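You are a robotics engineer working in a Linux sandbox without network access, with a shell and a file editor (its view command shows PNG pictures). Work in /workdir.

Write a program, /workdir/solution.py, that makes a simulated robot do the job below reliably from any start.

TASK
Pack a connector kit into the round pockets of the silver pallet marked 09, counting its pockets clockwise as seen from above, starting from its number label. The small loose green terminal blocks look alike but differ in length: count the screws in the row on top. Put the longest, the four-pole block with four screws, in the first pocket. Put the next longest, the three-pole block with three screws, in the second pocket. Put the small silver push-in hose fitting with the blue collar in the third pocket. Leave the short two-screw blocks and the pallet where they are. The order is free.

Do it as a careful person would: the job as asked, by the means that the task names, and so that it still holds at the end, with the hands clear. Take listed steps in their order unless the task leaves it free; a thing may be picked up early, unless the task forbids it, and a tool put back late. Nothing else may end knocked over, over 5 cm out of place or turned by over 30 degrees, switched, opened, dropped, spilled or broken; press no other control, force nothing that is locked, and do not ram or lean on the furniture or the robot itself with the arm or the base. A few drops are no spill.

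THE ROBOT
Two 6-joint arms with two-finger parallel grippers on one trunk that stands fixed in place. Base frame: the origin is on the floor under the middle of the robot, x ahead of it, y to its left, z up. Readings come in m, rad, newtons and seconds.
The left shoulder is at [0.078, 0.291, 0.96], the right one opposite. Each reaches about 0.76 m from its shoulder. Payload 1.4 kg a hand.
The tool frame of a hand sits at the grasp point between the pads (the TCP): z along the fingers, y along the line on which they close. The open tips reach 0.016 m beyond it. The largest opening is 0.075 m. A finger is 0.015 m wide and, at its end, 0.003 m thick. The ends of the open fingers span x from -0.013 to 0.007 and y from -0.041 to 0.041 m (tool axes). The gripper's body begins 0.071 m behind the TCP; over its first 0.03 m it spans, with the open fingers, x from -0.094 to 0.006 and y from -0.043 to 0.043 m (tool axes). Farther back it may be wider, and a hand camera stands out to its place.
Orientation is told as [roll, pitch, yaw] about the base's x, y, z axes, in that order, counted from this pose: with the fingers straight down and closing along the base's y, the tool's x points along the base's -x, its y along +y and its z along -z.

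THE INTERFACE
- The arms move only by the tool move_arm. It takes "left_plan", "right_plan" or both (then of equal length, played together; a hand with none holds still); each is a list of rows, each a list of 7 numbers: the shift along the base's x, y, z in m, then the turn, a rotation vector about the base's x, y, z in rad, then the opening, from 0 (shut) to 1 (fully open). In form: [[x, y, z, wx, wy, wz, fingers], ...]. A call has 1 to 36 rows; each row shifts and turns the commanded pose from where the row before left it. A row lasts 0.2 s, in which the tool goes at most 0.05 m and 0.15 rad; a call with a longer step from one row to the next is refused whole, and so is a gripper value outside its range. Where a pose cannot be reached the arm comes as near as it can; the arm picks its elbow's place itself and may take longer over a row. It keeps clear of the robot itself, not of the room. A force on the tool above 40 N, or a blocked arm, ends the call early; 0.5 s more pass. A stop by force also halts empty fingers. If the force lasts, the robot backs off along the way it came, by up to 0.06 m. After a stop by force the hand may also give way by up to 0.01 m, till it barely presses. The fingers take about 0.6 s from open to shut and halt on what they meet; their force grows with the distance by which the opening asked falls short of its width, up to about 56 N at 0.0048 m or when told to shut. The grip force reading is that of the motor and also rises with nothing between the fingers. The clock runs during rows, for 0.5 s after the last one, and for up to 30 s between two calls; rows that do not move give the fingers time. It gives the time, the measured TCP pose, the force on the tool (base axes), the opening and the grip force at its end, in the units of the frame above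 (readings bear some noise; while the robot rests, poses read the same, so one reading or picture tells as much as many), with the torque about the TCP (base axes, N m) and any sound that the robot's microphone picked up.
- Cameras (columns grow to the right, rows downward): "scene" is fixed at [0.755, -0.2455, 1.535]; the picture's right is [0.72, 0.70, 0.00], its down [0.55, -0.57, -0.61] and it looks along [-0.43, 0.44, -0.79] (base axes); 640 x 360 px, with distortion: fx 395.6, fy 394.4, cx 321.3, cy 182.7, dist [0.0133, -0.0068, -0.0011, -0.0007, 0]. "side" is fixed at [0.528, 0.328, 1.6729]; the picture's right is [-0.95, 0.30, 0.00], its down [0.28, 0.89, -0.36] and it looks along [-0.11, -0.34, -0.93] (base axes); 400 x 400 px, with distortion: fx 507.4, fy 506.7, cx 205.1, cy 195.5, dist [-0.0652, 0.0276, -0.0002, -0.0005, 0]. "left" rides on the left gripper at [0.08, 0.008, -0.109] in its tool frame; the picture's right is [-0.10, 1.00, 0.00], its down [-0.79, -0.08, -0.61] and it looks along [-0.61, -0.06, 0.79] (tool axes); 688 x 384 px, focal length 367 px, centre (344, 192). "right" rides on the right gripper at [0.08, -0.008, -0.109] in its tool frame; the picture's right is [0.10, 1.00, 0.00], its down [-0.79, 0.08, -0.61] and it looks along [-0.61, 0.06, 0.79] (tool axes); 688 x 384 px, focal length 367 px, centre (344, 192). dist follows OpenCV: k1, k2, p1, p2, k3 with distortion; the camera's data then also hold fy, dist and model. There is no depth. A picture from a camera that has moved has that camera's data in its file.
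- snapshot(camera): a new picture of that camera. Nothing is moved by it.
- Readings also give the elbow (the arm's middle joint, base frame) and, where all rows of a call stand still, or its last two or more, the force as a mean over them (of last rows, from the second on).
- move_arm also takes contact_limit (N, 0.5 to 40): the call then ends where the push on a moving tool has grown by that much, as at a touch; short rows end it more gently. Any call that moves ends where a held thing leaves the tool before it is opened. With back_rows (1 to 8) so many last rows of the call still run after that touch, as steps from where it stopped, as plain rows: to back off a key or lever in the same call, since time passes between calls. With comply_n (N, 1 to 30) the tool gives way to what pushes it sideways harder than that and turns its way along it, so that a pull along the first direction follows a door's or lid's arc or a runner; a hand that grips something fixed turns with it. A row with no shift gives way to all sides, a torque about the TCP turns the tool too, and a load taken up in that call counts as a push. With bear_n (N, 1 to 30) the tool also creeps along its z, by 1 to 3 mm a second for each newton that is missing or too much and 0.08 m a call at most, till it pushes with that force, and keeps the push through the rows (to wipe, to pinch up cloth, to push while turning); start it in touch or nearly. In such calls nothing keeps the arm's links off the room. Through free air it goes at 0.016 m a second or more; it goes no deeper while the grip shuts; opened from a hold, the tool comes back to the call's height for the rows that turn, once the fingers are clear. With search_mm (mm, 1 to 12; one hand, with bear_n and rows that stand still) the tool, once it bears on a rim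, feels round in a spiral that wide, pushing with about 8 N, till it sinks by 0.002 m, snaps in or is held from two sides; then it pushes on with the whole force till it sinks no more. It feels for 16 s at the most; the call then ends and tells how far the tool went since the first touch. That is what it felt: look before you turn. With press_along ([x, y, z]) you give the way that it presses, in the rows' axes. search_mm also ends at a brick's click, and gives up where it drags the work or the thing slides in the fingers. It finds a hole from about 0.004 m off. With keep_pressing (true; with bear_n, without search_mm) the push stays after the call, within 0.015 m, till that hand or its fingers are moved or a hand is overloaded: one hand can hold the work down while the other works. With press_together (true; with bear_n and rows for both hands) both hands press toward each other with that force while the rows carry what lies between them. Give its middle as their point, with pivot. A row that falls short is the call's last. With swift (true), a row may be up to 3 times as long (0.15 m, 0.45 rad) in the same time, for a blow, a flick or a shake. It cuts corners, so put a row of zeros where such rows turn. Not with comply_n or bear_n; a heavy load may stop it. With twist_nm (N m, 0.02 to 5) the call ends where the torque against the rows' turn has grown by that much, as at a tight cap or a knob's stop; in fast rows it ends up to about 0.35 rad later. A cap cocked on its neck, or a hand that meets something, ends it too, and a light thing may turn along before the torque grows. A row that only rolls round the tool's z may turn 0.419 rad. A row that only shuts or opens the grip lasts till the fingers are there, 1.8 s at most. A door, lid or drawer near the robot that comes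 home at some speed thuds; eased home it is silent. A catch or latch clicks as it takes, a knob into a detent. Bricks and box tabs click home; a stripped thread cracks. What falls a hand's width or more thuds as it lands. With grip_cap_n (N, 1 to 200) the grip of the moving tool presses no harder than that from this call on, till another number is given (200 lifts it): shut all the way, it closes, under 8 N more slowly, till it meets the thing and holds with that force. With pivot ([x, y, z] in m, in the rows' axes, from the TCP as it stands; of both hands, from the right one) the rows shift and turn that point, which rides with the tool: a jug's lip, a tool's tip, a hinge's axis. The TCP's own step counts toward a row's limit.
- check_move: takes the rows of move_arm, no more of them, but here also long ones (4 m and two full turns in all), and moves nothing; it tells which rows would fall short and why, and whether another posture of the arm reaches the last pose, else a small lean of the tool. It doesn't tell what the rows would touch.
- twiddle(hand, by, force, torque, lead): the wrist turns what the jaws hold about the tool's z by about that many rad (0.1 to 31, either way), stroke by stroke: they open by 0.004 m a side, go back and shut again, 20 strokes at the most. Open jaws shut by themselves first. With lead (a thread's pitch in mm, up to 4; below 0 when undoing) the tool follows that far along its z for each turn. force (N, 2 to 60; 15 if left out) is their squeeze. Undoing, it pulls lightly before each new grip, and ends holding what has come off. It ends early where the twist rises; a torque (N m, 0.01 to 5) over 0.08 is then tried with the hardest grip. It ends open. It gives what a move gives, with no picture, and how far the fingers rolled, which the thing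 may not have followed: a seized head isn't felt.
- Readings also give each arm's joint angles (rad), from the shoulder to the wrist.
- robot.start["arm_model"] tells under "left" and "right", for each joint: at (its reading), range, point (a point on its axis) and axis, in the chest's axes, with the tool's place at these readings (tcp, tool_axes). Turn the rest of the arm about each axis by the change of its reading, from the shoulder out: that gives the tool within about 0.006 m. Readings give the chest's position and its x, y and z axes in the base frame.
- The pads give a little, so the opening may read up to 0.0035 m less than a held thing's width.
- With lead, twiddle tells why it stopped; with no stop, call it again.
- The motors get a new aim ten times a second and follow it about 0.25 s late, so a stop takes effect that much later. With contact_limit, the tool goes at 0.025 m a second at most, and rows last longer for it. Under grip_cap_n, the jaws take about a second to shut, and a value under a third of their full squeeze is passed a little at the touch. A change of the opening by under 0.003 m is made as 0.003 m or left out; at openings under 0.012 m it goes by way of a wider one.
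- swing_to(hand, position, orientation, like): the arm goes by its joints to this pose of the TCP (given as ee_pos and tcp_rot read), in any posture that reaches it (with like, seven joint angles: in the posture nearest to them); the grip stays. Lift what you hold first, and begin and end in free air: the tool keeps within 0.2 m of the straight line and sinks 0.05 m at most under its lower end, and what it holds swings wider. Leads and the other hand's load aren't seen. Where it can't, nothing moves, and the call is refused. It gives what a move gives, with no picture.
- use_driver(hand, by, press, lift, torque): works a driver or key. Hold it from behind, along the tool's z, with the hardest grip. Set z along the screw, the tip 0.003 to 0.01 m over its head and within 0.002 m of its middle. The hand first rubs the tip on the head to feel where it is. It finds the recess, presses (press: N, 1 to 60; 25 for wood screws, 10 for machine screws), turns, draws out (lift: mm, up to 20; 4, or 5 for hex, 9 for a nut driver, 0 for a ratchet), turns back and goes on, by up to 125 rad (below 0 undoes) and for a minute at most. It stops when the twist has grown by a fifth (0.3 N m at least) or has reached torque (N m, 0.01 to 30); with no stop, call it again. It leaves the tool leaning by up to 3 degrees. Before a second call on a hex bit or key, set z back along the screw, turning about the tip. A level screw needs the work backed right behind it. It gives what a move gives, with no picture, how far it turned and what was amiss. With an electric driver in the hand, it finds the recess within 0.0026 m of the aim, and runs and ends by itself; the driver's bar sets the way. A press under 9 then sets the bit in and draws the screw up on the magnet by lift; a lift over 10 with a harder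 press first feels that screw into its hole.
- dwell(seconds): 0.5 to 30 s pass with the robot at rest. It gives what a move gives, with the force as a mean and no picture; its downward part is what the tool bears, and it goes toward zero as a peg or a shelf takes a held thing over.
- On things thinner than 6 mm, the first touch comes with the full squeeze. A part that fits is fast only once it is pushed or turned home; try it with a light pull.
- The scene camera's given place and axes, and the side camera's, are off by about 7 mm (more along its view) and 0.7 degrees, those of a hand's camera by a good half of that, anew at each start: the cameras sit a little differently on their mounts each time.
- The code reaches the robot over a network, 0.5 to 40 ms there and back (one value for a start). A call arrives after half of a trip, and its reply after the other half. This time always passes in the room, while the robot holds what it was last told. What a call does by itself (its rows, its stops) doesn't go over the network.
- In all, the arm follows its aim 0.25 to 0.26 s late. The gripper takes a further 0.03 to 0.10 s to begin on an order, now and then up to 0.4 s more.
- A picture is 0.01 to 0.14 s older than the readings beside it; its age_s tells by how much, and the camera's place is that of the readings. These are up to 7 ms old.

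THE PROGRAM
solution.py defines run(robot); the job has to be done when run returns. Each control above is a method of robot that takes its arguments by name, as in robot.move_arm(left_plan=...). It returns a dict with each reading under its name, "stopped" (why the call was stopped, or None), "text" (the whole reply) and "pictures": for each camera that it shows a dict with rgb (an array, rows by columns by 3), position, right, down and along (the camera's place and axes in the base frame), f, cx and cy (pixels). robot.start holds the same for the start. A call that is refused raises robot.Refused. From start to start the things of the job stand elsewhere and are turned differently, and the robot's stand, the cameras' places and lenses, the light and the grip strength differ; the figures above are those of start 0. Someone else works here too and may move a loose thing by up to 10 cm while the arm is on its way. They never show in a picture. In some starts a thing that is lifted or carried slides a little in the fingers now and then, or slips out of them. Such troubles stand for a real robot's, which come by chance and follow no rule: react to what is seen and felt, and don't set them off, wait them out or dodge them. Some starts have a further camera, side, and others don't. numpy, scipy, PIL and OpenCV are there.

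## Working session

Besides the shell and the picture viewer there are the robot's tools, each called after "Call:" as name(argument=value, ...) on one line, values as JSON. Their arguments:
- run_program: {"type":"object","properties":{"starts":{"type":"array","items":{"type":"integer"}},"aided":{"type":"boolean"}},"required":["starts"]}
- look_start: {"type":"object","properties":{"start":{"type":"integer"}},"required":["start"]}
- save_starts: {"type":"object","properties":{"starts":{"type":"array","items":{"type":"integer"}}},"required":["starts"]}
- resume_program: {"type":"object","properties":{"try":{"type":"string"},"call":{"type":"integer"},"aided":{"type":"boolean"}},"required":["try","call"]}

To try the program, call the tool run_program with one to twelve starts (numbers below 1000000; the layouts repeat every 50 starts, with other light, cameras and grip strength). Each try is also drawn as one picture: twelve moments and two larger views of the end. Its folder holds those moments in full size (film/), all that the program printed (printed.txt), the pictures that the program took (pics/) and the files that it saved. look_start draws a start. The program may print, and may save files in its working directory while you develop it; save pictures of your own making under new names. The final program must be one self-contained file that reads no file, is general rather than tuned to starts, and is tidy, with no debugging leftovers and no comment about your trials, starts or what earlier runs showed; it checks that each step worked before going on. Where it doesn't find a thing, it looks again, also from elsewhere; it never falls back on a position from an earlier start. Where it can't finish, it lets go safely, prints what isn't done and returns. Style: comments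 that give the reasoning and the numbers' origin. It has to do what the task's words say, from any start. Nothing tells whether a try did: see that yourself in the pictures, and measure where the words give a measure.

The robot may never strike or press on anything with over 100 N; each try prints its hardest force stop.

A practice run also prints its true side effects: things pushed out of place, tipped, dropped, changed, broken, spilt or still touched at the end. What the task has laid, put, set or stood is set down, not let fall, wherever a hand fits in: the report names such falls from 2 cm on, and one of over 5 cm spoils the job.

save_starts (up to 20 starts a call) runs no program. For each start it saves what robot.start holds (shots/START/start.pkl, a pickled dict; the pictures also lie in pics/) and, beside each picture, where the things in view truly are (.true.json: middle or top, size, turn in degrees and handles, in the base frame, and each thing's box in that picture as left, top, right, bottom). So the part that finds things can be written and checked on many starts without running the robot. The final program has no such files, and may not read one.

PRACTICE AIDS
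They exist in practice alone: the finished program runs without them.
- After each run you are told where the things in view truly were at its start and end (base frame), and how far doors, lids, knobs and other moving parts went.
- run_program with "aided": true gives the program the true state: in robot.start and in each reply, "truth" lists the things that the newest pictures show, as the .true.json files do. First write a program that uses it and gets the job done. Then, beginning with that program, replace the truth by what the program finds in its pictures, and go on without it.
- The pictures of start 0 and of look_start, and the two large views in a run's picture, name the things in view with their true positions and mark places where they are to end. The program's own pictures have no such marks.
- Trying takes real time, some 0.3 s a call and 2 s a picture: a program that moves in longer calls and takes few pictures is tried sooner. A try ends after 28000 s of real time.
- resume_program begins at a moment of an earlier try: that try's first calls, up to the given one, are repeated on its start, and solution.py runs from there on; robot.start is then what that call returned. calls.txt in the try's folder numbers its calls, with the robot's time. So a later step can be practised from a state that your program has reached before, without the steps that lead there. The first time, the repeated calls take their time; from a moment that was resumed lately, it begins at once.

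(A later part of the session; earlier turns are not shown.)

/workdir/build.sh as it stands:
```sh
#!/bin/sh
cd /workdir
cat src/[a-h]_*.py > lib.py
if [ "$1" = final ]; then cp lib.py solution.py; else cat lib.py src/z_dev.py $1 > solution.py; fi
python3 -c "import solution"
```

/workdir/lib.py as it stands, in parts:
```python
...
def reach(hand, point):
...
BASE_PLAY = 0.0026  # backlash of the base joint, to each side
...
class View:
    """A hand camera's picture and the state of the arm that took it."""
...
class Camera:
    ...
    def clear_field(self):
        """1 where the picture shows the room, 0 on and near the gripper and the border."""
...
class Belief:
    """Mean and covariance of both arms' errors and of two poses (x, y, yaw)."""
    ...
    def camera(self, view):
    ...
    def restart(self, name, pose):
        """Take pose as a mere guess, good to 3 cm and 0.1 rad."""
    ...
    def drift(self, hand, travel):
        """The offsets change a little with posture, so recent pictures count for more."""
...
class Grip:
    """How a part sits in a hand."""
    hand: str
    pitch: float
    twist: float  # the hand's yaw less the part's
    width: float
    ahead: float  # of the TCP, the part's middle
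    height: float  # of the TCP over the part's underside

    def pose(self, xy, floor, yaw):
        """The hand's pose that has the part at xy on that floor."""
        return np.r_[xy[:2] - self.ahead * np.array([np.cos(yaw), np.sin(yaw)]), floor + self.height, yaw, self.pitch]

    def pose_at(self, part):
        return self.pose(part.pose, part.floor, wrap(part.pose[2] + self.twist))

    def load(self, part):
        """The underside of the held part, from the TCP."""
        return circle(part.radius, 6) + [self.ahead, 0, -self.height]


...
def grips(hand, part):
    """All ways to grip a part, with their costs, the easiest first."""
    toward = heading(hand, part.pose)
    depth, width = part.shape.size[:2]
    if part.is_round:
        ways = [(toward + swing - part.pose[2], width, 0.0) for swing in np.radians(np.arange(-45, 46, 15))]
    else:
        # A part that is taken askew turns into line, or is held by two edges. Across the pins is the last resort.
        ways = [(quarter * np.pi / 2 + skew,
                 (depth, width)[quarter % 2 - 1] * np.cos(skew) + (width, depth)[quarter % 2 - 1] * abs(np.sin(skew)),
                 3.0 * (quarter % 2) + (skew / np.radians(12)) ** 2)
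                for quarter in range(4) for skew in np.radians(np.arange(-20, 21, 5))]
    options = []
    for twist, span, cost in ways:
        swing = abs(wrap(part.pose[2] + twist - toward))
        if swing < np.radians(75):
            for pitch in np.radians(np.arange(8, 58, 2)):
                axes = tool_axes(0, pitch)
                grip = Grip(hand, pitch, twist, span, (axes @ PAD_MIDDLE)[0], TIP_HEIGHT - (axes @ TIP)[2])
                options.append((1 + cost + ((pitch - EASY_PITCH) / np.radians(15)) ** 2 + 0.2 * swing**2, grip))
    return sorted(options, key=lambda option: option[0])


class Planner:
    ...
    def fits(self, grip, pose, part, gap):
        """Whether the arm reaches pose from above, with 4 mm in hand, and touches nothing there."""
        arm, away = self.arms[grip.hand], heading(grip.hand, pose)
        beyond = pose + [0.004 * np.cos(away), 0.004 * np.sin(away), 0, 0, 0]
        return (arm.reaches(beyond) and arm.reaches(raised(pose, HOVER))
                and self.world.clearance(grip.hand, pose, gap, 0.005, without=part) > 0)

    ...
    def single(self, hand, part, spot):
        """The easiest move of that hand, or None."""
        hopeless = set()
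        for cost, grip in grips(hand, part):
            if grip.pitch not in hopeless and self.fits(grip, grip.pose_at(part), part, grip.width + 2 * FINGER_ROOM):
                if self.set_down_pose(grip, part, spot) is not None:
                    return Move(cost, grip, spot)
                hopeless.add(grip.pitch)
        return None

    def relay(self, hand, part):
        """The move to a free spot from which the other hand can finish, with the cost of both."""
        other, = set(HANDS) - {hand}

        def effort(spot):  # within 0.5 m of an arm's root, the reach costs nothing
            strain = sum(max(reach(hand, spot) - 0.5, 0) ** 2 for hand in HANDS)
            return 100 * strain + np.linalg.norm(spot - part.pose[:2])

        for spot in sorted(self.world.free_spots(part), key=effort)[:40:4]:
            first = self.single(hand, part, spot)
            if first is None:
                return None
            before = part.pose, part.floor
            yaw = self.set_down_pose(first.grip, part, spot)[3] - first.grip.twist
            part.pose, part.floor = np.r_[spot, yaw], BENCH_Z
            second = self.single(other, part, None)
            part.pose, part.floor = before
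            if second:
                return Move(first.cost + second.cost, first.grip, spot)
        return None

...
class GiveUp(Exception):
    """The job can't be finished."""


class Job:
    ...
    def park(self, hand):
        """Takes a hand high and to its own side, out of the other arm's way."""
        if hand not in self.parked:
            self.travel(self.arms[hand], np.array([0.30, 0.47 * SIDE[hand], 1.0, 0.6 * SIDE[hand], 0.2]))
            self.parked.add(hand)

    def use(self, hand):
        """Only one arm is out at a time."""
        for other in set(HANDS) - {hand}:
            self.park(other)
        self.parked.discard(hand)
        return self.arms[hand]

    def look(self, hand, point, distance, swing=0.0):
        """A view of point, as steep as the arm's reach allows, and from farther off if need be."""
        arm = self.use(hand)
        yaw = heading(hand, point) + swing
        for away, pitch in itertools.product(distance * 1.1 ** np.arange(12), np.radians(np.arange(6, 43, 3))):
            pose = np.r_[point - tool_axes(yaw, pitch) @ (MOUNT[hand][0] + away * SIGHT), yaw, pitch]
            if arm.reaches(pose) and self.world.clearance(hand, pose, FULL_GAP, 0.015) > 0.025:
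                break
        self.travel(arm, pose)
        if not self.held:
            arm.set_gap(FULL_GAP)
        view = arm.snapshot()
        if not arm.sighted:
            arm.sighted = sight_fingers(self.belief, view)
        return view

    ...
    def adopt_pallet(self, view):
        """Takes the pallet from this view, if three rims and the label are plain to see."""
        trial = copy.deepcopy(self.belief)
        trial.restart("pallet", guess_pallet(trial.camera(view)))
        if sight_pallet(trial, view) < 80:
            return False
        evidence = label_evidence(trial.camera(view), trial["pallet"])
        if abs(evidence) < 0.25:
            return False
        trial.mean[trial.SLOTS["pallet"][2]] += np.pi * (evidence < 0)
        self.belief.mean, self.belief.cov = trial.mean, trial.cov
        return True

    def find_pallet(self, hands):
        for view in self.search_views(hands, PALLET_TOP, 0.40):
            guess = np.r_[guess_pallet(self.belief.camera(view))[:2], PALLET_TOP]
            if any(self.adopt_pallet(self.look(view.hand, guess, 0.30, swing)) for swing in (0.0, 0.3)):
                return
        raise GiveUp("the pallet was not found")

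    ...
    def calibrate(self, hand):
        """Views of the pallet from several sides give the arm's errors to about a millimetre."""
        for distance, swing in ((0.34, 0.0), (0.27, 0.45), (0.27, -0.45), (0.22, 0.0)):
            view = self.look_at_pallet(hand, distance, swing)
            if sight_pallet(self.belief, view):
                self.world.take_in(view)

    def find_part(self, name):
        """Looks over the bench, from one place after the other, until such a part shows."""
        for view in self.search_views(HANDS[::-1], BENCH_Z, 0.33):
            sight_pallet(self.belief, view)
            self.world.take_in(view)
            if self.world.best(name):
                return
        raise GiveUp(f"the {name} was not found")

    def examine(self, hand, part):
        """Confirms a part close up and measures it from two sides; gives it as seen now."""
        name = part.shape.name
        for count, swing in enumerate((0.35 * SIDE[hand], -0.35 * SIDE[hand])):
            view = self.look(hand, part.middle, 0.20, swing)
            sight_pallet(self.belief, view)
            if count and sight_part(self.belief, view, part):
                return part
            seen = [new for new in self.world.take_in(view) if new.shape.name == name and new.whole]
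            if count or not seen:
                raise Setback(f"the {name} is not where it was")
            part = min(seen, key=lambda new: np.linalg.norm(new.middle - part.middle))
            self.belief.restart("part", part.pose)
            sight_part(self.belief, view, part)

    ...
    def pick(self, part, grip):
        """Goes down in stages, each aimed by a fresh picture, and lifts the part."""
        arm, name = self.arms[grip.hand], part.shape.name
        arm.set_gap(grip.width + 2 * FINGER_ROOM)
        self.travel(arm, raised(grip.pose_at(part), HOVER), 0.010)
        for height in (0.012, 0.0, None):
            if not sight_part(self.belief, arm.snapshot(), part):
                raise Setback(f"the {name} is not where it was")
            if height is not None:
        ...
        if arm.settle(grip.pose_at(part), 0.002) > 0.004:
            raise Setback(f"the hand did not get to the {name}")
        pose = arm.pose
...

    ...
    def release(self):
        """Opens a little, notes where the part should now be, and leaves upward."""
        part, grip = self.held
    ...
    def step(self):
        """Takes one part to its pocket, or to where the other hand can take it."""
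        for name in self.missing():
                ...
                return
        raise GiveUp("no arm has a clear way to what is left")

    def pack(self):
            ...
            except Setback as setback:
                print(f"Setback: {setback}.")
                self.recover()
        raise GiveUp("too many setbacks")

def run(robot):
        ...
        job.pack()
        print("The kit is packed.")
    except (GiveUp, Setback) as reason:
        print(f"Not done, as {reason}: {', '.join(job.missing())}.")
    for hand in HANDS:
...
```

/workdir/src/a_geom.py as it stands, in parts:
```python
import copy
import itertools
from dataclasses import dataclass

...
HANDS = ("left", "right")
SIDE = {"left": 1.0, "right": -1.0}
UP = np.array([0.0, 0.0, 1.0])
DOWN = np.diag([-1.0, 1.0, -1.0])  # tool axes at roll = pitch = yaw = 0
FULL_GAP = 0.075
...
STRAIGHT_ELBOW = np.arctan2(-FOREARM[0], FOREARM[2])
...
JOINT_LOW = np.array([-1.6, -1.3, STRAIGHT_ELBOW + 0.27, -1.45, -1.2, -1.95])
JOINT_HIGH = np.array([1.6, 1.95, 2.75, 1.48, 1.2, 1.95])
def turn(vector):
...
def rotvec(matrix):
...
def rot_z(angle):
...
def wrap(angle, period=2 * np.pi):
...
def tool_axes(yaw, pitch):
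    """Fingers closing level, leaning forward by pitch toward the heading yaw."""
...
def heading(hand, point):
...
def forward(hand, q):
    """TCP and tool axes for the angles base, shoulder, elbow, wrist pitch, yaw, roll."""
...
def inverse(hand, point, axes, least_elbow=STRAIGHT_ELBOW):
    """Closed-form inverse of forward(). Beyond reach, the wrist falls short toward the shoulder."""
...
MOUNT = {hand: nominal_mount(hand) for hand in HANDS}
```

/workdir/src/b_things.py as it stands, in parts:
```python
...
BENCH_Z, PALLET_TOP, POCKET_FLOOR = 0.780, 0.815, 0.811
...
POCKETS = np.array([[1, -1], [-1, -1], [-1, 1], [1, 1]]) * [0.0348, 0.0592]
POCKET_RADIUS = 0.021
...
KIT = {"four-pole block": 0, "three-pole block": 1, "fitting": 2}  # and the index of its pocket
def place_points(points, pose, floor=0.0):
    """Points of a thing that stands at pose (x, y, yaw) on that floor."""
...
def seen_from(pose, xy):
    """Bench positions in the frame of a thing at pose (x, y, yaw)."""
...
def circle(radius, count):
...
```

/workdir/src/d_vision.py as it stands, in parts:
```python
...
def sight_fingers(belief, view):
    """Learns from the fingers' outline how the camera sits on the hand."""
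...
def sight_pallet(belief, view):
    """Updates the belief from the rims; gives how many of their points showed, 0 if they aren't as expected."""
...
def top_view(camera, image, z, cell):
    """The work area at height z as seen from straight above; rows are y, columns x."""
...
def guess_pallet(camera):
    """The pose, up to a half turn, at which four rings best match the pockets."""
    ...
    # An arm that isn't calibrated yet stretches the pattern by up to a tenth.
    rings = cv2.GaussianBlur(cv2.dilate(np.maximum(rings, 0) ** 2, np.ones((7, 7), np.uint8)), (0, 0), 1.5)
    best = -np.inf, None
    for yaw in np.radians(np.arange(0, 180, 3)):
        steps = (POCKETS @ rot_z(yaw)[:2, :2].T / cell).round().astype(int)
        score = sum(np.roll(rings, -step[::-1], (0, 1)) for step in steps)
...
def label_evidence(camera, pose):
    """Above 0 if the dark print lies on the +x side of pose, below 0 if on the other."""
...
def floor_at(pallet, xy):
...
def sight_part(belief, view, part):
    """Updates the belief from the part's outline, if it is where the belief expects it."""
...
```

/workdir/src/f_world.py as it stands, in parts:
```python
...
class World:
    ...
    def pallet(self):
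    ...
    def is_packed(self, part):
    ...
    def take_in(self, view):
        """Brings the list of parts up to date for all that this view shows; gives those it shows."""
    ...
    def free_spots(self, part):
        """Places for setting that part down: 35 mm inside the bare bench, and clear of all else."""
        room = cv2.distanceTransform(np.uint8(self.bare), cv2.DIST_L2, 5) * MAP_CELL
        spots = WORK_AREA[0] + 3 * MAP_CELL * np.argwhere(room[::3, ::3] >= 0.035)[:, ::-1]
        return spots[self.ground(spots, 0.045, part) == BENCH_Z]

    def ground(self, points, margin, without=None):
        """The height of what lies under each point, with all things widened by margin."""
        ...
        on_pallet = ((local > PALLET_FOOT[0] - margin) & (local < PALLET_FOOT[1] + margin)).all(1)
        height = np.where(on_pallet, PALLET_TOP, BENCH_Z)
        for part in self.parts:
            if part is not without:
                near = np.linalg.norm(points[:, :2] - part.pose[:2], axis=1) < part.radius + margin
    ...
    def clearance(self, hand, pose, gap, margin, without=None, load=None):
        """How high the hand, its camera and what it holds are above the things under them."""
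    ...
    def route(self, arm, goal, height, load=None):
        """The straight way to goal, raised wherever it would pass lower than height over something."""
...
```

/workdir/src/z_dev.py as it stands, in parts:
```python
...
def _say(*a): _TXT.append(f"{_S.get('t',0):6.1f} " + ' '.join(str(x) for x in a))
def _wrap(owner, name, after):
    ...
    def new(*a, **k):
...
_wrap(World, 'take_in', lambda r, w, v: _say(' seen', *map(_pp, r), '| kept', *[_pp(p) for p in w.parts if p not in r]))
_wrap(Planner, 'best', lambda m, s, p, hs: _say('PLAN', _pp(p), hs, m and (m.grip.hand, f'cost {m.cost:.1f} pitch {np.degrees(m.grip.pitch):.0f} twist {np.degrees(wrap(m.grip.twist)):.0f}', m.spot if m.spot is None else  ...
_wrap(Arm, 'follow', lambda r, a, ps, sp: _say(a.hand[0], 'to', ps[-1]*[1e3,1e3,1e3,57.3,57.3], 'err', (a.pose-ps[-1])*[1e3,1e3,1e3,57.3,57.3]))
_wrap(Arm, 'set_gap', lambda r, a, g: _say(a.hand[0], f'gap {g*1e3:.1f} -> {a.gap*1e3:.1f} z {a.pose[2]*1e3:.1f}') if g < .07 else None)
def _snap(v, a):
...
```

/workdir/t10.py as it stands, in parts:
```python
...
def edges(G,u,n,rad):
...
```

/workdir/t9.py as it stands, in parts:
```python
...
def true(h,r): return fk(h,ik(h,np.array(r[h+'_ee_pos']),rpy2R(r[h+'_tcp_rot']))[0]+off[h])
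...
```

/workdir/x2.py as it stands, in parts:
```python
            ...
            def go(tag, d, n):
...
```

View /workdir/v/m.png

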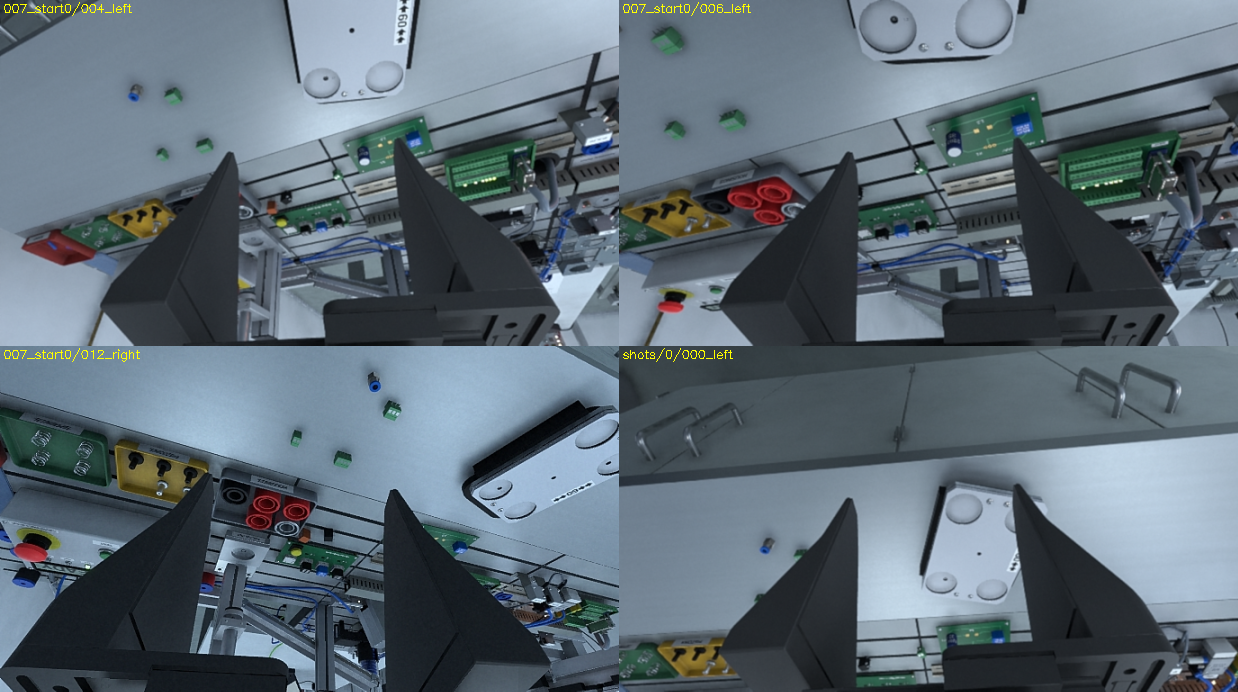

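```bash
cd /workdir && python3 - <<'E'
import pickle,numpy as np
d=pickle.load(open('shots/0/start.pkl','rb'))
print([k for k in d])
print(d['arm_model']['left'].keys() if isinstance(d['arm_model']['left'],dict) else type(d['arm_model']['left']))
m=d['arm_model']['left']
for j in m['joints']: print(j)
E
cat > src/e_arm.py <<'E'


# --------------------------------------------------------------- moving an arm
# A pose is (x, y, z, yaw, pitch) of the true hand; see tool_axes().

# Friction leaves each joint about this far behind its command, which is up to
# 12 mm at the fingers. On long ways the command leads by as much.
JOINT_LAG = np.array([0.007, 0.013, 0.011, 0.009, 0.007, 0.005])
ROW_TIME, MAX_ROWS, MAX_SHIFT, MAX_TURN = 0.2, 36, 0.045, 0.135  # a tenth inside the interface's limits
FAST, CARRYING, SLOW = 0.16, 0.10, 0.03  # top speeds in m/s
GRIP_FORCE = 25  # N; ample for parts of a few grams, and the pads barely give


class Setback(Exception):
    """A step didn't work; the job goes on from a fresh look."""


def raised(pose, height):
    return pose + [0, 0, height, 0, 0]


def eased(length, speed):
    """How much of a way lies behind after each row; the speed peaks at 1.5 times its mean."""
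    time = np.linspace(0, 1, int(1.5 * length / (speed * ROW_TIME)) + 3)[1:]
    return (3 - 2 * time) * time**2


class Arm:
    def __init__(self, robot, belief, hand):
        self.robot, self.belief, self.hand = robot, belief, hand
        self.reply = robot.start
        self.aim = self.reading
        self.play = 0.0  # where the base joint stands within its backlash
        self.opening = 1.0
        self.sighted = False  # whether the camera's mount has been measured
        self.reset_aim()

    @property
    def reading(self):
        axes = Rotation.from_euler("xyz", self.reply[f"{self.hand}_tcp_rot"]).as_matrix() @ DOWN
        return inverse(self.hand, np.array(self.reply[f"{self.hand}_ee_pos"]), axes)

    @property
    def gap(self):
        return self.reply[f"{self.hand}_finger_gap"]

    @property
    def q(self):
        return self.reading - [self.play, 0, 0, 0, 0, 0]

    @property
    def offsets(self):
        return self.belief[self.hand][:6]

    @property
    def pose(self):
        point, axes = forward(self.hand, self.q + self.offsets)
        yaw = np.arctan2(-axes[0, 1], axes[1, 1])
        fingers = rot_z(-yaw) @ axes[:, 2]
        return np.r_[point, yaw, np.arctan2(fingers[0], -fingers[2])]

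    def joints_for(self, pose):
        q = inverse(self.hand, pose[:3], tool_axes(*pose[3:]), JOINT_LOW[2] + self.offsets[2])
        return np.clip(q - self.offsets, JOINT_LOW, JOINT_HIGH)

    def reaches(self, pose):
        point, axes = forward(self.hand, self.joints_for(pose) + self.offsets)
        return np.linalg.norm(point - pose[:3]) < 1e-4 and np.allclose(axes, tool_axes(*pose[3:]), atol=1e-3)

    def note(self, reply):
        before, self.reply = self.reading, reply
        travel = self.reading - before
        self.play = np.clip(self.play + travel[0], -BASE_PLAY, BASE_PLAY)
        self.belief.drift(self.hand, travel)

    def reset_aim(self):
        """Rows shift a command that can't be read; this sets it to where the arm stands."""
        self.aim = self.reading
        place, orientation, joints = (np.array(self.reply[f"{self.hand}_{name}"]).tolist()
                                      for name in ("ee_pos", "tcp_rot", "joint angles"))
        with contextlib.suppress(self.robot.Refused):
            self.note(self.robot.swing_to(hand=self.hand, position=place, orientation=orientation, like=joints))

    def send(self, aims, **options):
        """Commands these joint angles, one row after the other."""
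        frames = [forward(self.hand, q) for q in (self.aim, *aims)]
        rows = []
        for (point, axes), (next_point, next_axes) in zip(frames, frames[1:]):
            step = np.r_[next_point - point, rotvec(next_axes @ axes.T)]
            pieces = 1 + int(max(np.linalg.norm(step[:3]) / MAX_SHIFT, np.linalg.norm(step[3:]) / MAX_TURN))
            rows += [[*(step / pieces).tolist(), self.opening]] * pieces
        for first in range(0, len(rows), MAX_ROWS):
            self.note(self.robot.move_arm(**{f"{self.hand}_plan": rows[first:first + MAX_ROWS]}, **options))
            trouble = self.reply["stopped"] or ("out of reach" in self.reply["text"] and "out of reach")
            if trouble:
                self.reset_aim()
                raise Setback(f"the {self.hand} arm was stopped: {trouble}")
        self.aim = aims[-1]

    def follow(self, poses, speed):
        """Goes along straight pieces through these poses; it ends some 3 mm off, at worst 10."""
        poses = np.array([self.pose, *poses])
        # A radian of turn takes as long as 0.25 m of way.
        marks = np.r_[0, np.cumsum(np.linalg.norm(np.diff(poses, axis=0) * [1, 1, 1, 0.25, 0.25], axis=1))]
        way = eased(marks[-1], speed) * marks[-1]
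        aims, last, lead = [], self.q, self.aim - self.q
        for pose in np.array([np.interp(way, marks, column) for column in poses.T]).T:
            goal = self.joints_for(pose)
            # The lead swings over within some 3 mrad after a joint turns round.
            lead = np.clip(lead + 10 * (goal - last), -JOINT_LAG, JOINT_LAG)
            aims.append(goal + lead)
            last = goal
        self.send(aims + aims[-1:])

    def shift(self, step):
        """Shifts the command and keeps its turn. Friction may swallow such a step, but never adds to it."""
        point, axes = forward(self.hand, self.aim)
        aims = [inverse(self.hand, point + share * step, axes, STRAIGHT_ELBOW + 0.1)
                for share in eased(np.linalg.norm(step), SLOW)]
        self.send(aims + aims[-1:])

    def approach(self, pose):
        self.shift(pose[:3] - self.pose[:3])

    def lower_to(self, pose):
        """Goes down by what is lacking, until the hand is at pose or rests on something."""
        idle = 0.0  # command that gave no motion, and so only presses
        for _ in range(4):
            lack = self.pose[2] - pose[2]
            if lack < 0.0015 or idle > 0.005:
                break
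            self.approach(pose)
            idle = idle + lack if self.pose[2] - pose[2] > 0.7 * lack else 0.0
        # With 4 mm less lead, friction holds the hand still while the fingers move.
        self.shift(UP * (idle + 0.004))

    def set_gap(self, gap):
        """Moves only the fingers; the rows give them time, as they may begin 0.5 s late."""
        opening = min(gap / FULL_GAP, 1.0)
        if opening != self.opening:
            self.opening = opening
            self.send([self.aim] * 3, grip_cap_n=GRIP_FORCE)

    def snapshot(self):
        picture = self.robot.snapshot(camera=self.hand)["pictures"][self.hand]
        return View(self.hand, picture, self.play, self.gap)
E
sed -i 's/^import copy$/import contextlib\nimport copy/' src/a_geom.py
```

```text
['stopped', 'text', 't', 'left_ee_pos', 'left_tcp_rot', 'left_force', 'left_torque', 'left_finger_gap', 'left_grip_force', 'left_joint angles', 'left_elbow', 'right_ee_pos', 'right_tcp_rot', 'right_force', 'right_torque', 'right_finger_gap', 'right_grip_force', 'right_joint angles', 'right_elbow', 'chest position', 'chest axes', 'pictures', 'arm_model']
dict_keys(['at', 'range', 'point', 'axis', 'slides', 'tcp', 'tool_axes'])Traceback (most recent call last):
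  File "<stdin>", line 6, in <module>
KeyError: 'joints'
```

```bash
cd /workdir && python3 - <<'E'
import pickle,numpy as np
d=pickle.load(open('shots/0/start.pkl','rb'))
m=d['arm_model']['left']
for k in m: print(k,m[k])
print(d['left_joint angles'])
from lib import *
print(STRAIGHT_ELBOW)
import json
rows=[]
for k in range(40):
    T={t['name']:t for c in ('scene','side','left','right') for t in json.load(open(f'shots/{k}/pics/000_{c}.true.json'))['things']}
    P=[T[n+' pocket of pallet nine']['top'] for n in ('front right','front left','rear left')]
    Q=[T[n]['centre'] for n in ('four-pole terminal block','three-pole terminal block','push-in fitting')]
    print(k,' | '.join(f"{reach('left',q):.2f}/{reach('right',q):.2f}>{reach('left',p):.2f}/{reach('right',p):.2f}" for p,q in zip(P,Q)))
E
```

```text
at [0.48869, 0.18186, 0.0, 1.51844, 1.43379, 1.56277, 0.4873]
range [[-2.58309, 3.01942], [-1.53589, 2.05949], [0.0, 0.0], [0.03491, 3.05433], [-1.53589, 1.53589], [0.03491, 3.10669], [-2.05949, 2.05949]]
point [[0.06, 0.3, -0.0409], [0.0776, 0.2906, 0.0], [0.0776, 0.2906, 0.0], [0.1198, 0.2682, 0.2596], [0.3412, 0.1505, 0.2875], [0.3765, 0.1317, 0.2138], [0.3418, 0.1499, 0.1782]]
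axis [[0.0, 0.0, -1.0], [0.4695, 0.8829, 0.0], [0.0, 0.0, 0.0], [0.4695, 0.8829, 0.0], [0.4695, 0.8829, 0.0], [0.8829, -0.4695, 0.0076], [-0.0029, 0.0106, 0.9999]]
slides [False, False, False, False, False, False, False]
tcp [0.2981, 0.1485, 0.0471]
tool_axes [[-1.0, 0.0015, -0.003], [0.0015, 0.9999, -0.0106], [0.0029, -0.0106, -0.9999]]
[0.489, 0.182, 0.0, 1.518, 1.433, 1.562, 0.487]
0.2401710078601731
0 0.64/0.58>0.50/0.71 | 0.55/0.51>0.50/0.65 | 0.56/0.47>0.38/0.60
1 0.72/0.67>0.64/0.79 | 0.63/0.60>0.57/0.72 | 0.77/0.52>0.53/0.79
2 0.75/0.65>0.60/0.59 | 0.66/0.58>0.54/0.59 | 0.82/0.63>0.59/0.70
3 0.68/0.62>0.61/0.77 | 0.59/0.55>0.60/0.71 | 0.77/0.61>0.48/0.65
4 0.65/0.64>0.44/0.69 | 0.57/0.58>0.49/0.76 | 0.74/0.61>0.57/0.72
5 0.65/0.64>0.57/0.67 | 0.57/0.58>0.51/0.60 | 0.63/0.49>0.45/0.66
6 0.68/0.62>0.58/0.76 | 0.59/0.55>0.52/0.69 | 0.53/0.50>0.46/0.75
7 0.71/0.61>0.46/0.62 | 0.62/0.53>0.46/0.68 | 0.68/0.46>0.58/0.74
8 0.65/0.64>0.49/0.75 | 0.57/0.58>0.56/0.80 | 0.72/0.55>0.59/0.73
9 0.64/0.58>0.51/0.57 | 0.55/0.51>0.44/0.53 | 0.67/0.44>0.42/0.63
10 0.68/0.62>0.55/0.68 | 0.59/0.55>0.59/0.66 | 0.60/0.50>0.51/0.54
11 0.68/0.62>0.52/0.71 | 0.59/0.55>0.56/0.68 | 0.67/0.51>0.48/0.57
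12 0.72/0.67>0.53/0.68 | 0.63/0.60>0.51/0.72 | 0.59/0.46>0.63/0.81
13 0.72/0.67>0.62/0.84 | 0.63/0.60>0.65/0.81 | 0.75/0.52>0.54/0.71
14 0.64/0.58>0.50/0.56 | 0.55/0.51>0.44/0.52 | 0.61/0.53>0.41/0.63
15 0.70/0.69>0.60/0.78 | 0.61/0.62>0.59/0.72 | 0.74/0.65>0.47/0.67
16 0.71/0.61>0.66/0.68 | 0.62/0.53>0.61/0.61 | 0.56/0.42>0.54/0.66
17 0.72/0.67>0.60/0.80 | 0.63/0.60>0.67/0.86 | 0.70/0.53>0.69/0.79
18 0.68/0.62>0.43/0.64 | 0.59/0.55>0.49/0.70 | 0.68/0.51>0.55/0.64
19 0.72/0.67>0.50/0.69 | 0.63/0.60>0.57/0.74 | 0.71/0.53>0.58/0.65
20 0.68/0.62>0.51/0.64 | 0.59/0.55>0.49/0.69 | 0.53/0.50>0.60/0.78
21 0.67/0.56>0.52/0.57 | 0.58/0.48>0.45/0.54 | 0.71/0.44>0.46/0.65
22 0.68/0.62>0.46/0.55 | 0.59/0.55>0.46/0.62 | 0.76/0.57>0.58/0.66
23 0.64/0.58>0.48/0.77 | 0.55/0.51>0.52/0.75 | 0.47/0.42>0.44/0.64
24 0.71/0.61>0.60/0.76 | 0.62/0.53>0.62/0.72 | 0.56/0.42>0.51/0.62
25 0.72/0.67>0.68/0.77 | 0.63/0.60>0.61/0.71 | 0.68/0.63>0.57/0.77
26 0.68/0.62>0.43/0.60 | 0.59/0.55>0.49/0.67 | 0.75/0.55>0.57/0.64
27 0.68/0.62>0.51/0.69 | 0.59/0.55>0.55/0.65 | 0.76/0.55>0.45/0.55
28 0.71/0.61>0.55/0.75 | 0.62/0.53>0.57/0.71 | 0.68/0.49>0.46/0.62
29 0.65/0.64>0.45/0.58 | 0.57/0.58>0.45/0.64 | 0.72/0.63>0.56/0.70
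30 0.68/0.62>0.65/0.71 | 0.59/0.55>0.59/0.65 | 0.65/0.57>0.54/0.71
31 0.61/0.60>0.50/0.70 | 0.52/0.53>0.43/0.68 | 0.44/0.49>0.49/0.80
32 0.68/0.62>0.54/0.79 | 0.59/0.55>0.57/0.76 | 0.66/0.50>0.47/0.65
33 0.68/0.62>0.52/0.62 | 0.59/0.55>0.47/0.64 | 0.72/0.46>0.56/0.75
34 0.64/0.58>0.54/0.70 | 0.55/0.51>0.47/0.66 | 0.59/0.49>0.48/0.77
35 0.72/0.67>0.46/0.63 | 0.63/0.60>0.52/0.68 | 0.64/0.64>0.58/0.62
36 0.68/0.62>0.49/0.68 | 0.59/0.55>0.55/0.74 | 0.61/0.40>0.60/0.68
37 0.65/0.64>0.51/0.66 | 0.57/0.58>0.46/0.67 | 0.70/0.49>0.54/0.79
38 0.68/0.62>0.57/0.76 | 0.59/0.55>0.52/0.69 | 0.56/0.45>0.44/0.72
39 0.65/0.64>0.46/0.70 | 0.57/0.58>0.52/0.72 | 0.60/0.62>0.50/0.60
```

```bash
cd /workdir && python3 - <<'E'
import re
def sub(f,a,b):
    s=open(f).read(); assert s.count(a)==1,(f,a,s.count(a)); open(f,'w').write(s.replace(a,b))
# vision: hidden rings are neutral
sub('src/d_vision.py','''    rings = cv2.GaussianBlur(cv2.dilate(np.maximum(rings, 0) ** 2, np.ones((7, 7), np.uint8)), (0, 0), 1.5)
''','''    rings = cv2.GaussianBlur(cv2.dilate(np.maximum(rings, 0) ** 2, np.ones((7, 7), np.uint8)), (0, 0), 1.5)
    # A ring may well lie where the view doesn't reach, so that counts for more than bare bench.
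    rings = np.maximum(rings, 0.1 * rings.max() * (top_view(camera, camera.clear_field(), PALLET_TOP, cell) < 0.5))
''')
# world
sub('src/f_world.py','''        height = np.where(on_pallet, PALLET_TOP, BENCH_Z)
''','''        height = np.where(on_pallet, PALLET_TOP, BENCH_Z)
        height[np.linalg.norm(local[:, None] - POCKETS, axis=2).min(1) < POCKET_RADIUS - margin] = POCKET_FLOOR
''')
sub('src/f_world.py','''35 mm inside the bare bench, and clear of all else."""''','''45 mm inside the bare bench, and clear of all else."""''')
sub('src/f_world.py','room[::3, ::3] >= 0.035','room[::3, ::3] >= 0.045')
sub('src/f_world.py','self.ground(spots, 0.045, part)','self.ground(spots, 0.055, part)')
E
cat > src/g_plan.py <<'E'


# ------------------------------------------------------------ planning a move
# The hand keeps its pitch from picking to setting down, so the part stays level.
# Far places need a steep lean, which brings the camera down near the bench; a
# part that one arm can't take all the way is passed on over a free spot.

PAD_MIDDLE = np.array([0.0005, 0.0, 0.0095])  # tool frame: middle of the pads' stretch beside a part
TIP = np.array([0.0065, 0.0, 0.0158])  # tool frame: the fingers' lowest corner
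TIP_HEIGHT = 0.005  # over the floor at a grip, so that the fingers stay above a pocket's 4 mm rim
FINGER_ROOM = 0.009  # beside a part, to each side, while going down
LET_GO = 0.008  # how much wider than a part the fingers open to let it go
HOVER = 0.028  # over a grip: the tips clear the 20 mm fitting
EASY_PITCH = np.radians(20)  # here the wedge-shaped fingers point straight down
MOVE_COST = 3.0  # of one pick and put; as much as leaning 26 degrees off the easy pitch


@dataclass(frozen=True)
class Grip:
    """How a part sits in a hand."""
    hand: str
    pitch: float
    twist: float  # the hand's yaw less the part's
    width: float
    ahead: float  # of the TCP, the part's middle
    height: float  # of the TCP over the part's underside

    def pose(self, place, yaw):
        """The hand's pose that has the middle of the part's underside at place."""
        return np.r_[place + rot_z(yaw) @ [-self.ahead, 0, self.height], yaw, self.pitch]

    def pose_at(self, part):
        return self.pose(part.place, wrap(part.pose[2] + self.twist))

    def load(self, part):
        """The underside of the held part, from the TCP."""
        return circle(part.radius, 6) + [self.ahead, 0, -self.height]


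@dataclass
class Move:
    cost: float
    grip: Grip
    place: np.ndarray  # where the part is set down: on the bench or in its pocket
    yaw: float  # of the hand there


def grips(hand, part):
    """All ways to grip a part, with their costs, the easiest first."""
    toward = heading(hand, part.pose)
    depth, width, tall = part.shape.size
    if part.is_round:
        ways = [(toward + swing - part.pose[2], width, 0.0) for swing in np.radians(np.arange(-45, 46, 15))]
    else:
        # A part that is taken askew turns into line, or is held by two edges. Across the pins is the last resort.
        ways = [(quarter * np.pi / 2 + skew,
                 (depth, width)[quarter % 2 - 1] * np.cos(skew) + (width, depth)[quarter % 2 - 1] * abs(np.sin(skew)),
                 4.0 * (quarter % 2) + (skew / np.radians(12)) ** 2)
                for quarter in range(4) for skew in np.radians(np.arange(-20, 21, 5))]
    # The tips have to get under the axis of a fitting that lies.
    tips = tall / 4 if part.shape.name == "fitting" and part.shape.fallen else TIP_HEIGHT
    options = []
    for twist, span, cost in ways:
        swing = abs(wrap(part.pose[2] + twist - toward))
        if swing < np.radians(75):
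            for pitch in np.radians(np.arange(8, 58, 2)):
                axes = tool_axes(0, pitch)
                grip = Grip(hand, pitch, twist, span, (axes @ PAD_MIDDLE)[0], tips - (axes @ TIP)[2])
                options.append((MOVE_COST + cost + ((pitch - EASY_PITCH) / np.radians(15)) ** 2 + 0.2 * swing**2, grip))
    return sorted(options, key=lambda option: option[0])


class Planner:
    def __init__(self, world, arms):
        self.world, self.arms = world, arms

    def fits(self, grip, pose, part, gap):
        """Whether the arm reaches pose from above, with 4 mm in hand, and touches nothing there."""
        arm, away = self.arms[grip.hand], heading(grip.hand, pose)
        beyond = pose + [0.004 * np.cos(away), 0.004 * np.sin(away), 0, 0, 0]
        return (arm.reaches(beyond) and arm.reaches(raised(pose, HOVER))
                and self.world.clearance(grip.hand, pose, gap, 0.005, without=part) > 0)

    def set_down_yaw(self, grip, part, place):
        """A yaw at which the hand can set the part down at place, or None."""
        # On the bench, the part is left turned so that it suits both arms.
        wish = np.mean([heading(hand, place) for hand in (HANDS if place[2] == BENCH_Z else [grip.hand])])
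        yaws = wish + np.radians(sorted(range(-40, 41, 10), key=abs))
        return next((yaw for yaw in yaws if self.fits(grip, grip.pose(place, yaw), part, grip.width + LET_GO)), None)

    def single(self, hand, part, place):
        """The easiest move of that hand, or None."""
        hopeless = set()
        for cost, grip in grips(hand, part):
            if grip.pitch not in hopeless and self.fits(grip, grip.pose_at(part), part, grip.width + 2 * FINGER_ROOM):
                yaw = self.set_down_yaw(grip, part, place)
                if yaw is not None:
                    return Move(cost, grip, place, yaw)
                hopeless.add(grip.pitch)
        return None

    def relay(self, hand, part, pocket):
        """The move to a free spot from which the other hand can finish, with the cost of both."""
        other, = set(HANDS) - {hand}

        def effort(spot):  # within 0.5 m of an arm's root, the reach costs nothing
            strain = sum(max(reach(hand, spot) - 0.5, 0) ** 2 for hand in HANDS)
            return 100 * strain + np.linalg.norm(spot - part.pose[:2])

        for spot in sorted(self.world.free_spots(part), key=effort)[:40:4]:
            first = self.single(hand, part, np.r_[spot, BENCH_Z])
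            if first:
                before = part.pose, part.floor
                part.pose, part.floor = np.r_[spot, first.yaw - first.grip.twist], BENCH_Z
                second = self.single(other, part, pocket)
                part.pose, part.floor = before
                if second:
                    return replace(first, cost=first.cost + second.cost)
        return None

    def best(self, part, hands):
        pocket = self.world.pocket(part.shape.name)
        moves = [move for hand in hands if (move := self.single(hand, part, pocket))]
        if all(move.cost > 2 * MOVE_COST for move in moves):
            moves += [move for hand in hands if (move := self.relay(hand, part, pocket))]
        return min(moves, default=None, key=lambda move: move.cost)
E
python3 - <<'E'
def sub(f,a,b):
    s=open(f).read(); assert s.count(a)==1,(f,a,s.count(a)); open(f,'w').write(s.replace(a,b))
sub('/workdir/src/a_geom.py','from dataclasses import dataclass','from dataclasses import dataclass, replace')
sub('/workdir/src/b_things.py','''    @property
    def middle(self):
        return np.r_[self.pose[:2], self.floor + self.shape.size[2] / 2]
''','''    @property
    def place(self):
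        return np.r_[self.pose[:2], self.floor]

    @property
    def middle(self):
        return self.place + UP * self.shape.size[2] / 2
''')
E
cat > src/h_job.py <<'E'


# --------------------------------------------------------------------- the job

SIGHT = np.array([-0.40, 0.0, 0.9165])  # tool frame: from the camera to what shows just beyond the fingertips
# Points to look at in a search, for the left arm; the right one has them mirrored.
# A view takes in some 0.2 m ahead and 0.6 m across.
SEARCH_POINTS = [(0.52, 0.14), (0.64, 0.14), (0.56, -0.02), (0.44, 0.08), (0.56, 0.30), (0.70, 0.24), (0.44, 0.28)]
MAX_STEPS = 24  # a kit takes at most six moves; the rest is for setbacks


class GiveUp(Exception):
    """The job can't be finished."""


class Job:
    def __init__(self, robot):
        self.belief = Belief()
        self.world = World(self.belief)
        self.arms = {hand: Arm(robot, self.belief, hand) for hand in HANDS}
        self.planner = Planner(self.world, self.arms)
        self.parked = set()
        self.held = None  # (part, grip) while a hand holds something

    # ---- getting about

    def travel(self, arm, goal, height=0.025):
        if self.held:
            part, grip = self.held
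            arm.follow(self.world.route(arm, goal, 0.012, grip.load(part)), CARRYING)
        else:
            arm.follow(self.world.route(arm, goal, height), FAST)

    def park(self, hand):
        """Takes a hand high and to its own side, out of the other arm's way."""
        if hand not in self.parked:
            self.travel(self.arms[hand], np.array([0.30, 0.47 * SIDE[hand], 1.0, 0.6 * SIDE[hand], 0.2]))
            self.parked.add(hand)

    def use(self, hand):
        """Only one arm is out at a time."""
        for other in set(HANDS) - {hand}:
            self.park(other)
        self.parked.discard(hand)
        return self.arms[hand]

    def look(self, hand, point, distance, swing=0.0):
        """A view of point, as steep as the arm's reach allows, and from farther off if need be."""
        arm = self.use(hand)
        yaw = heading(hand, point) + swing
        for away, pitch in itertools.product(distance * 1.1 ** np.arange(12), np.radians(np.arange(6, 43, 3))):
            pose = np.r_[point - tool_axes(yaw, pitch) @ (MOUNT[hand][0] + away * SIGHT), yaw, pitch]
            if arm.reaches(pose) and self.world.clearance(hand, pose, FULL_GAP, 0.015) > 0.025:
                break
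        self.travel(arm, pose)
        arm.set_gap(FULL_GAP)
        view = arm.snapshot()
        if not arm.sighted:
            arm.sighted = sight_fingers(self.belief, view)
        return view

    def search_views(self, hands, z, distance):
        """Each arm looks at a few points in its turn; the second round is from another angle."""
        for swing, points, hand in itertools.product((0.0, 0.4), (SEARCH_POINTS[:3], SEARCH_POINTS[3:]), hands):
            for x, y in points:
                yield self.look(hand, np.array([x, y * SIDE[hand], z]), distance, swing * SIDE[hand])

    # ---- finding things

    def look_at_pallet(self, hand, distance, swing=0.0):
        return self.look(hand, np.r_[self.world.pallet[:2], PALLET_TOP], distance, swing)

    def adopt_pallet(self, view):
        """Takes the pallet from this view, if three rims and the label are plain to see."""
        trial = copy.deepcopy(self.belief)
        trial.restart("pallet", guess_pallet(trial.camera(view)))
        if sight_pallet(trial, view) < 80:
            return False
        evidence = label_evidence(trial.camera(view), trial["pallet"])
        if abs(evidence) < 0.25:
            return False
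        trial.mean[trial.SLOTS["pallet"][2]] += np.pi * (evidence < 0)
        self.belief.mean, self.belief.cov = trial.mean, trial.cov
        return True

    def find_pallet(self):
        for view in self.search_views(HANDS, PALLET_TOP, 0.42):
            for swing in (0.0, 0.3):
                guess = guess_pallet(self.belief.camera(view))
                view = self.look(view.hand, np.r_[guess[:2], PALLET_TOP], 0.33, swing)
                if self.adopt_pallet(view):
                    return
        raise GiveUp("the pallet was not found")

    def survey_pallet(self, hand, distance=0.27, swing=0.0):
        """Measures the pallet, seeks it anew if it isn't where it was, and notes the parts in view."""
        view = self.look_at_pallet(hand, distance, swing)
        if not sight_pallet(self.belief, view) and not self.adopt_pallet(view):
            self.find_pallet()
            view = self.look_at_pallet(hand, distance, swing)
            sight_pallet(self.belief, view)
        self.world.take_in(view)

    def calibrate(self, hand):
        """Views of the pallet from several sides give the arm's errors to about a millimetre."""
        for distance, swing in ((0.34, 0.0), (0.27, 0.45), (0.27, -0.45), (0.22, 0.0)):
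            view = self.look_at_pallet(hand, distance, swing)
            if sight_pallet(self.belief, view):
                self.world.take_in(view)

    def find_part(self, name):
        """Looks over the bench, from one place after the other, until such a part shows."""
        for view in self.search_views(HANDS[::-1], BENCH_Z, 0.33):
            sight_pallet(self.belief, view)
            self.world.take_in(view)
            if self.world.best(name):
                return
        raise GiveUp(f"the {name} was not found")

    def examine(self, hand, part):
        """Confirms a part close up and measures it from two sides; gives it as seen now."""
        name = part.shape.name
        for count, swing in enumerate((0.35 * SIDE[hand], -0.35 * SIDE[hand])):
            view = self.look(hand, part.middle, 0.20, swing)
            sight_pallet(self.belief, view)
            if count and sight_part(self.belief, view, part):
                return part
            seen = [new for new in self.world.take_in(view) if new.shape.name == name and new.whole]
            if count or not seen:
                raise Setback(f"the {name} is not where it was")
            part = min(seen, key=lambda new: np.linalg.norm(new.middle - part.middle))
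            self.belief.restart("part", part.pose)
            sight_part(self.belief, view, part)

    # ---- handling parts

    def pick(self, part, grip):
        """Goes down in stages, each aimed by a fresh picture, and lifts the part."""
        arm, name = self.arms[grip.hand], part.shape.name
        arm.set_gap(grip.width + 2 * FINGER_ROOM)
        self.travel(arm, raised(grip.pose_at(part), HOVER), 0.010)
        for height in (0.016, 0.007, 0.001):
            if not sight_part(self.belief, arm.snapshot(), part):
                raise Setback(f"the {name} is not where it was")
            arm.approach(raised(grip.pose_at(part), height))
        arm.lower_to(grip.pose_at(part))
        pose = arm.pose
        if (abs(seen_from(pose[[0, 1, 3]], grip.pose_at(part))) > 0.005).any() or pose[2] > grip.pose_at(part)[2] + 0.004:
            raise Setback(f"the hand did not get to the {name}")
        self.world.parts.remove(part)
        self.held = part, replace(grip, ahead=seen_from(pose[[0, 1, 3]], part.pose)[0], height=pose[2] - part.floor)
        arm.set_gap(0.0)
        self.check_hold()
        arm.follow([raised(arm.pose, 0.014)], SLOW)
        self.check_hold()

    def is_holding(self):
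        part, grip = self.held
        # The pads give by up to 3.5 mm, and a part taken askew narrows as it turns into line.
        return min(part.shape.size[:2]) - 0.005 < self.arms[grip.hand].gap < grip.width + 0.004

    def check_hold(self):
        if not self.is_holding():
            raise Setback(f"the {self.held[0].shape.name} is not in the fingers")

    def put(self, move):
        """Carries the held part low to its place, and sets it down there."""
        part, grip = self.held
        arm, place = self.arms[grip.hand], move.place
        self.travel(arm, raised(grip.pose(place, move.yaw), 0.018))
        self.check_hold()
        if place[2] == POCKET_FLOOR:
            if not sight_pallet(self.belief, arm.snapshot()):
                # Fingers and part hide much of the pallet; from higher up more of it shows.
                self.travel(arm, raised(grip.pose(place, move.yaw), 0.06))
                if not sight_pallet(self.belief, arm.snapshot()):
                    raise Setback("the pallet is not where it was")
            place = self.world.pocket(part.shape.name)
        self.set_down(grip.pose(place, move.yaw))

    def set_down(self, pose):
        arm = self.arms[self.held[1].hand]
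        if arm.pose[2] > pose[2] + 0.03:
            self.travel(arm, raised(pose, 0.018))
        for height in (0.010, 0.004):
            arm.approach(raised(pose, height))
        # The arm is soft: aiming 1.5 mm too low only makes sure that the part stands before it is let go.
        arm.lower_to(raised(pose, -0.0015))
        self.release()

    def release(self):
        """Opens a little, notes where the part should now be, and leaves upward."""
        part, grip = self.held
        arm = self.arms[grip.hand]
        self.held = None
        pose = arm.pose
        part.pose = np.r_[place_points(np.array([grip.ahead, 0, 0]), pose[[0, 1, 3]])[:2], pose[3] - grip.twist]
        part.floor, part.whole = floor_at(self.world.pallet, part.pose), False
        self.world.parts.append(part)
        arm.set_gap(grip.width + LET_GO)
        arm.follow([raised(arm.pose, HOVER)], SLOW)

    def recover(self):
        """After a setback: puts back what is still held, and gets the hand up and clear."""
        if self.held:
            part, grip = self.held
            arm = self.arms[grip.hand]
            with contextlib.suppress(Setback):
                arm.send([arm.aim] * 3)  # time for the fingers to shut, if they are empty
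                if self.is_holding():
                    self.travel(arm, raised(grip.pose_at(part), 0.014))
                    self.set_down(grip.pose_at(part))
            if self.held:
                self.release()
        for hand in set(HANDS) - self.parked:
            self.arms[hand].follow([raised(self.arms[hand].pose, HOVER)], SLOW)

    # ---- the whole

    def missing(self):
        """Parts not seen in their pockets. Far pockets come first: the camera would hang over the near ones."""
        names = [name for name in KIT if not ((part := self.world.best(name)) and self.world.is_packed(part))]
        return sorted(names, key=lambda name: -min(reach(hand, self.world.pocket(name)) for hand in HANDS))

    def step(self):
        """Takes one part to its pocket, or to where the other hand can take it."""
        for name in self.missing():
            if not self.world.best(name):
                self.find_part(name)
        for name in self.missing():
            part = self.world.best(name)
            move = part and self.planner.best(part, HANDS)
            if move:
                hand = move.grip.hand
                part = self.examine(hand, part)
                move = None if self.world.is_packed(part) else self.planner.best(part, [hand])
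                if move:
                    self.pick(part, move.grip)
                    self.put(move)
                    if move.place[2] == POCKET_FLOOR:
                        self.survey_pallet(hand)
                return
        raise GiveUp("no arm has a clear way to what is left")

    def pack(self):
        self.find_pallet()
        for hand in HANDS:
            self.calibrate(hand)
        for _ in range(MAX_STEPS):
            try:
                if not self.missing():
                    return
                self.step()
            except Setback as setback:
                print(f"Setback: {setback}.")
                self.recover()
        raise GiveUp("too many setbacks")


def run(robot):
    job = Job(robot)
    try:
        job.pack()
        print("The kit is packed.")
    except (GiveUp, Setback) as reason:
        print(f"Not done, as {reason}: {', '.join(job.missing())}.")
    for hand in HANDS:
        job.park(hand)
E
python3 - <<'E'
def sub(f,a,b):
    s=open(f).read(); assert s.count(a)==1,(f,a,s.count(a)); open(f,'w').write(s.replace(a,b))
f='/workdir/src/z_dev.py'
sub(f,"m.spot if m.spot is None else m.spot*1e3","m.place*1e3")
sub(f,"_wrap(Arm, 'set_gap'","""_wrap(Arm, 'approach', lambda r, a, p: _say(a.hand[0], '  app', p[:3]*1e3, 'err', np.r_[seen_from(p[[0,1,3]], a.pose), a.pose[2]-p[2]]*1e3))
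_wrap(Arm, 'lower_to', lambda r, a, p: _say(a.hand[0], '  LOW', p[:3]*1e3, 'err', np.r_[seen_from(p[[0,1,3]], a.pose), a.pose[2]-p[2]]*1e3, np.degrees(a.pose[3:]-p[3:])))
_wrap(Job, 'recover', lambda r, j: _say('RECOVERED'))
_wrap(Arm, 'set_gap'""")
E
./build.sh
```

```text
(no output)
```

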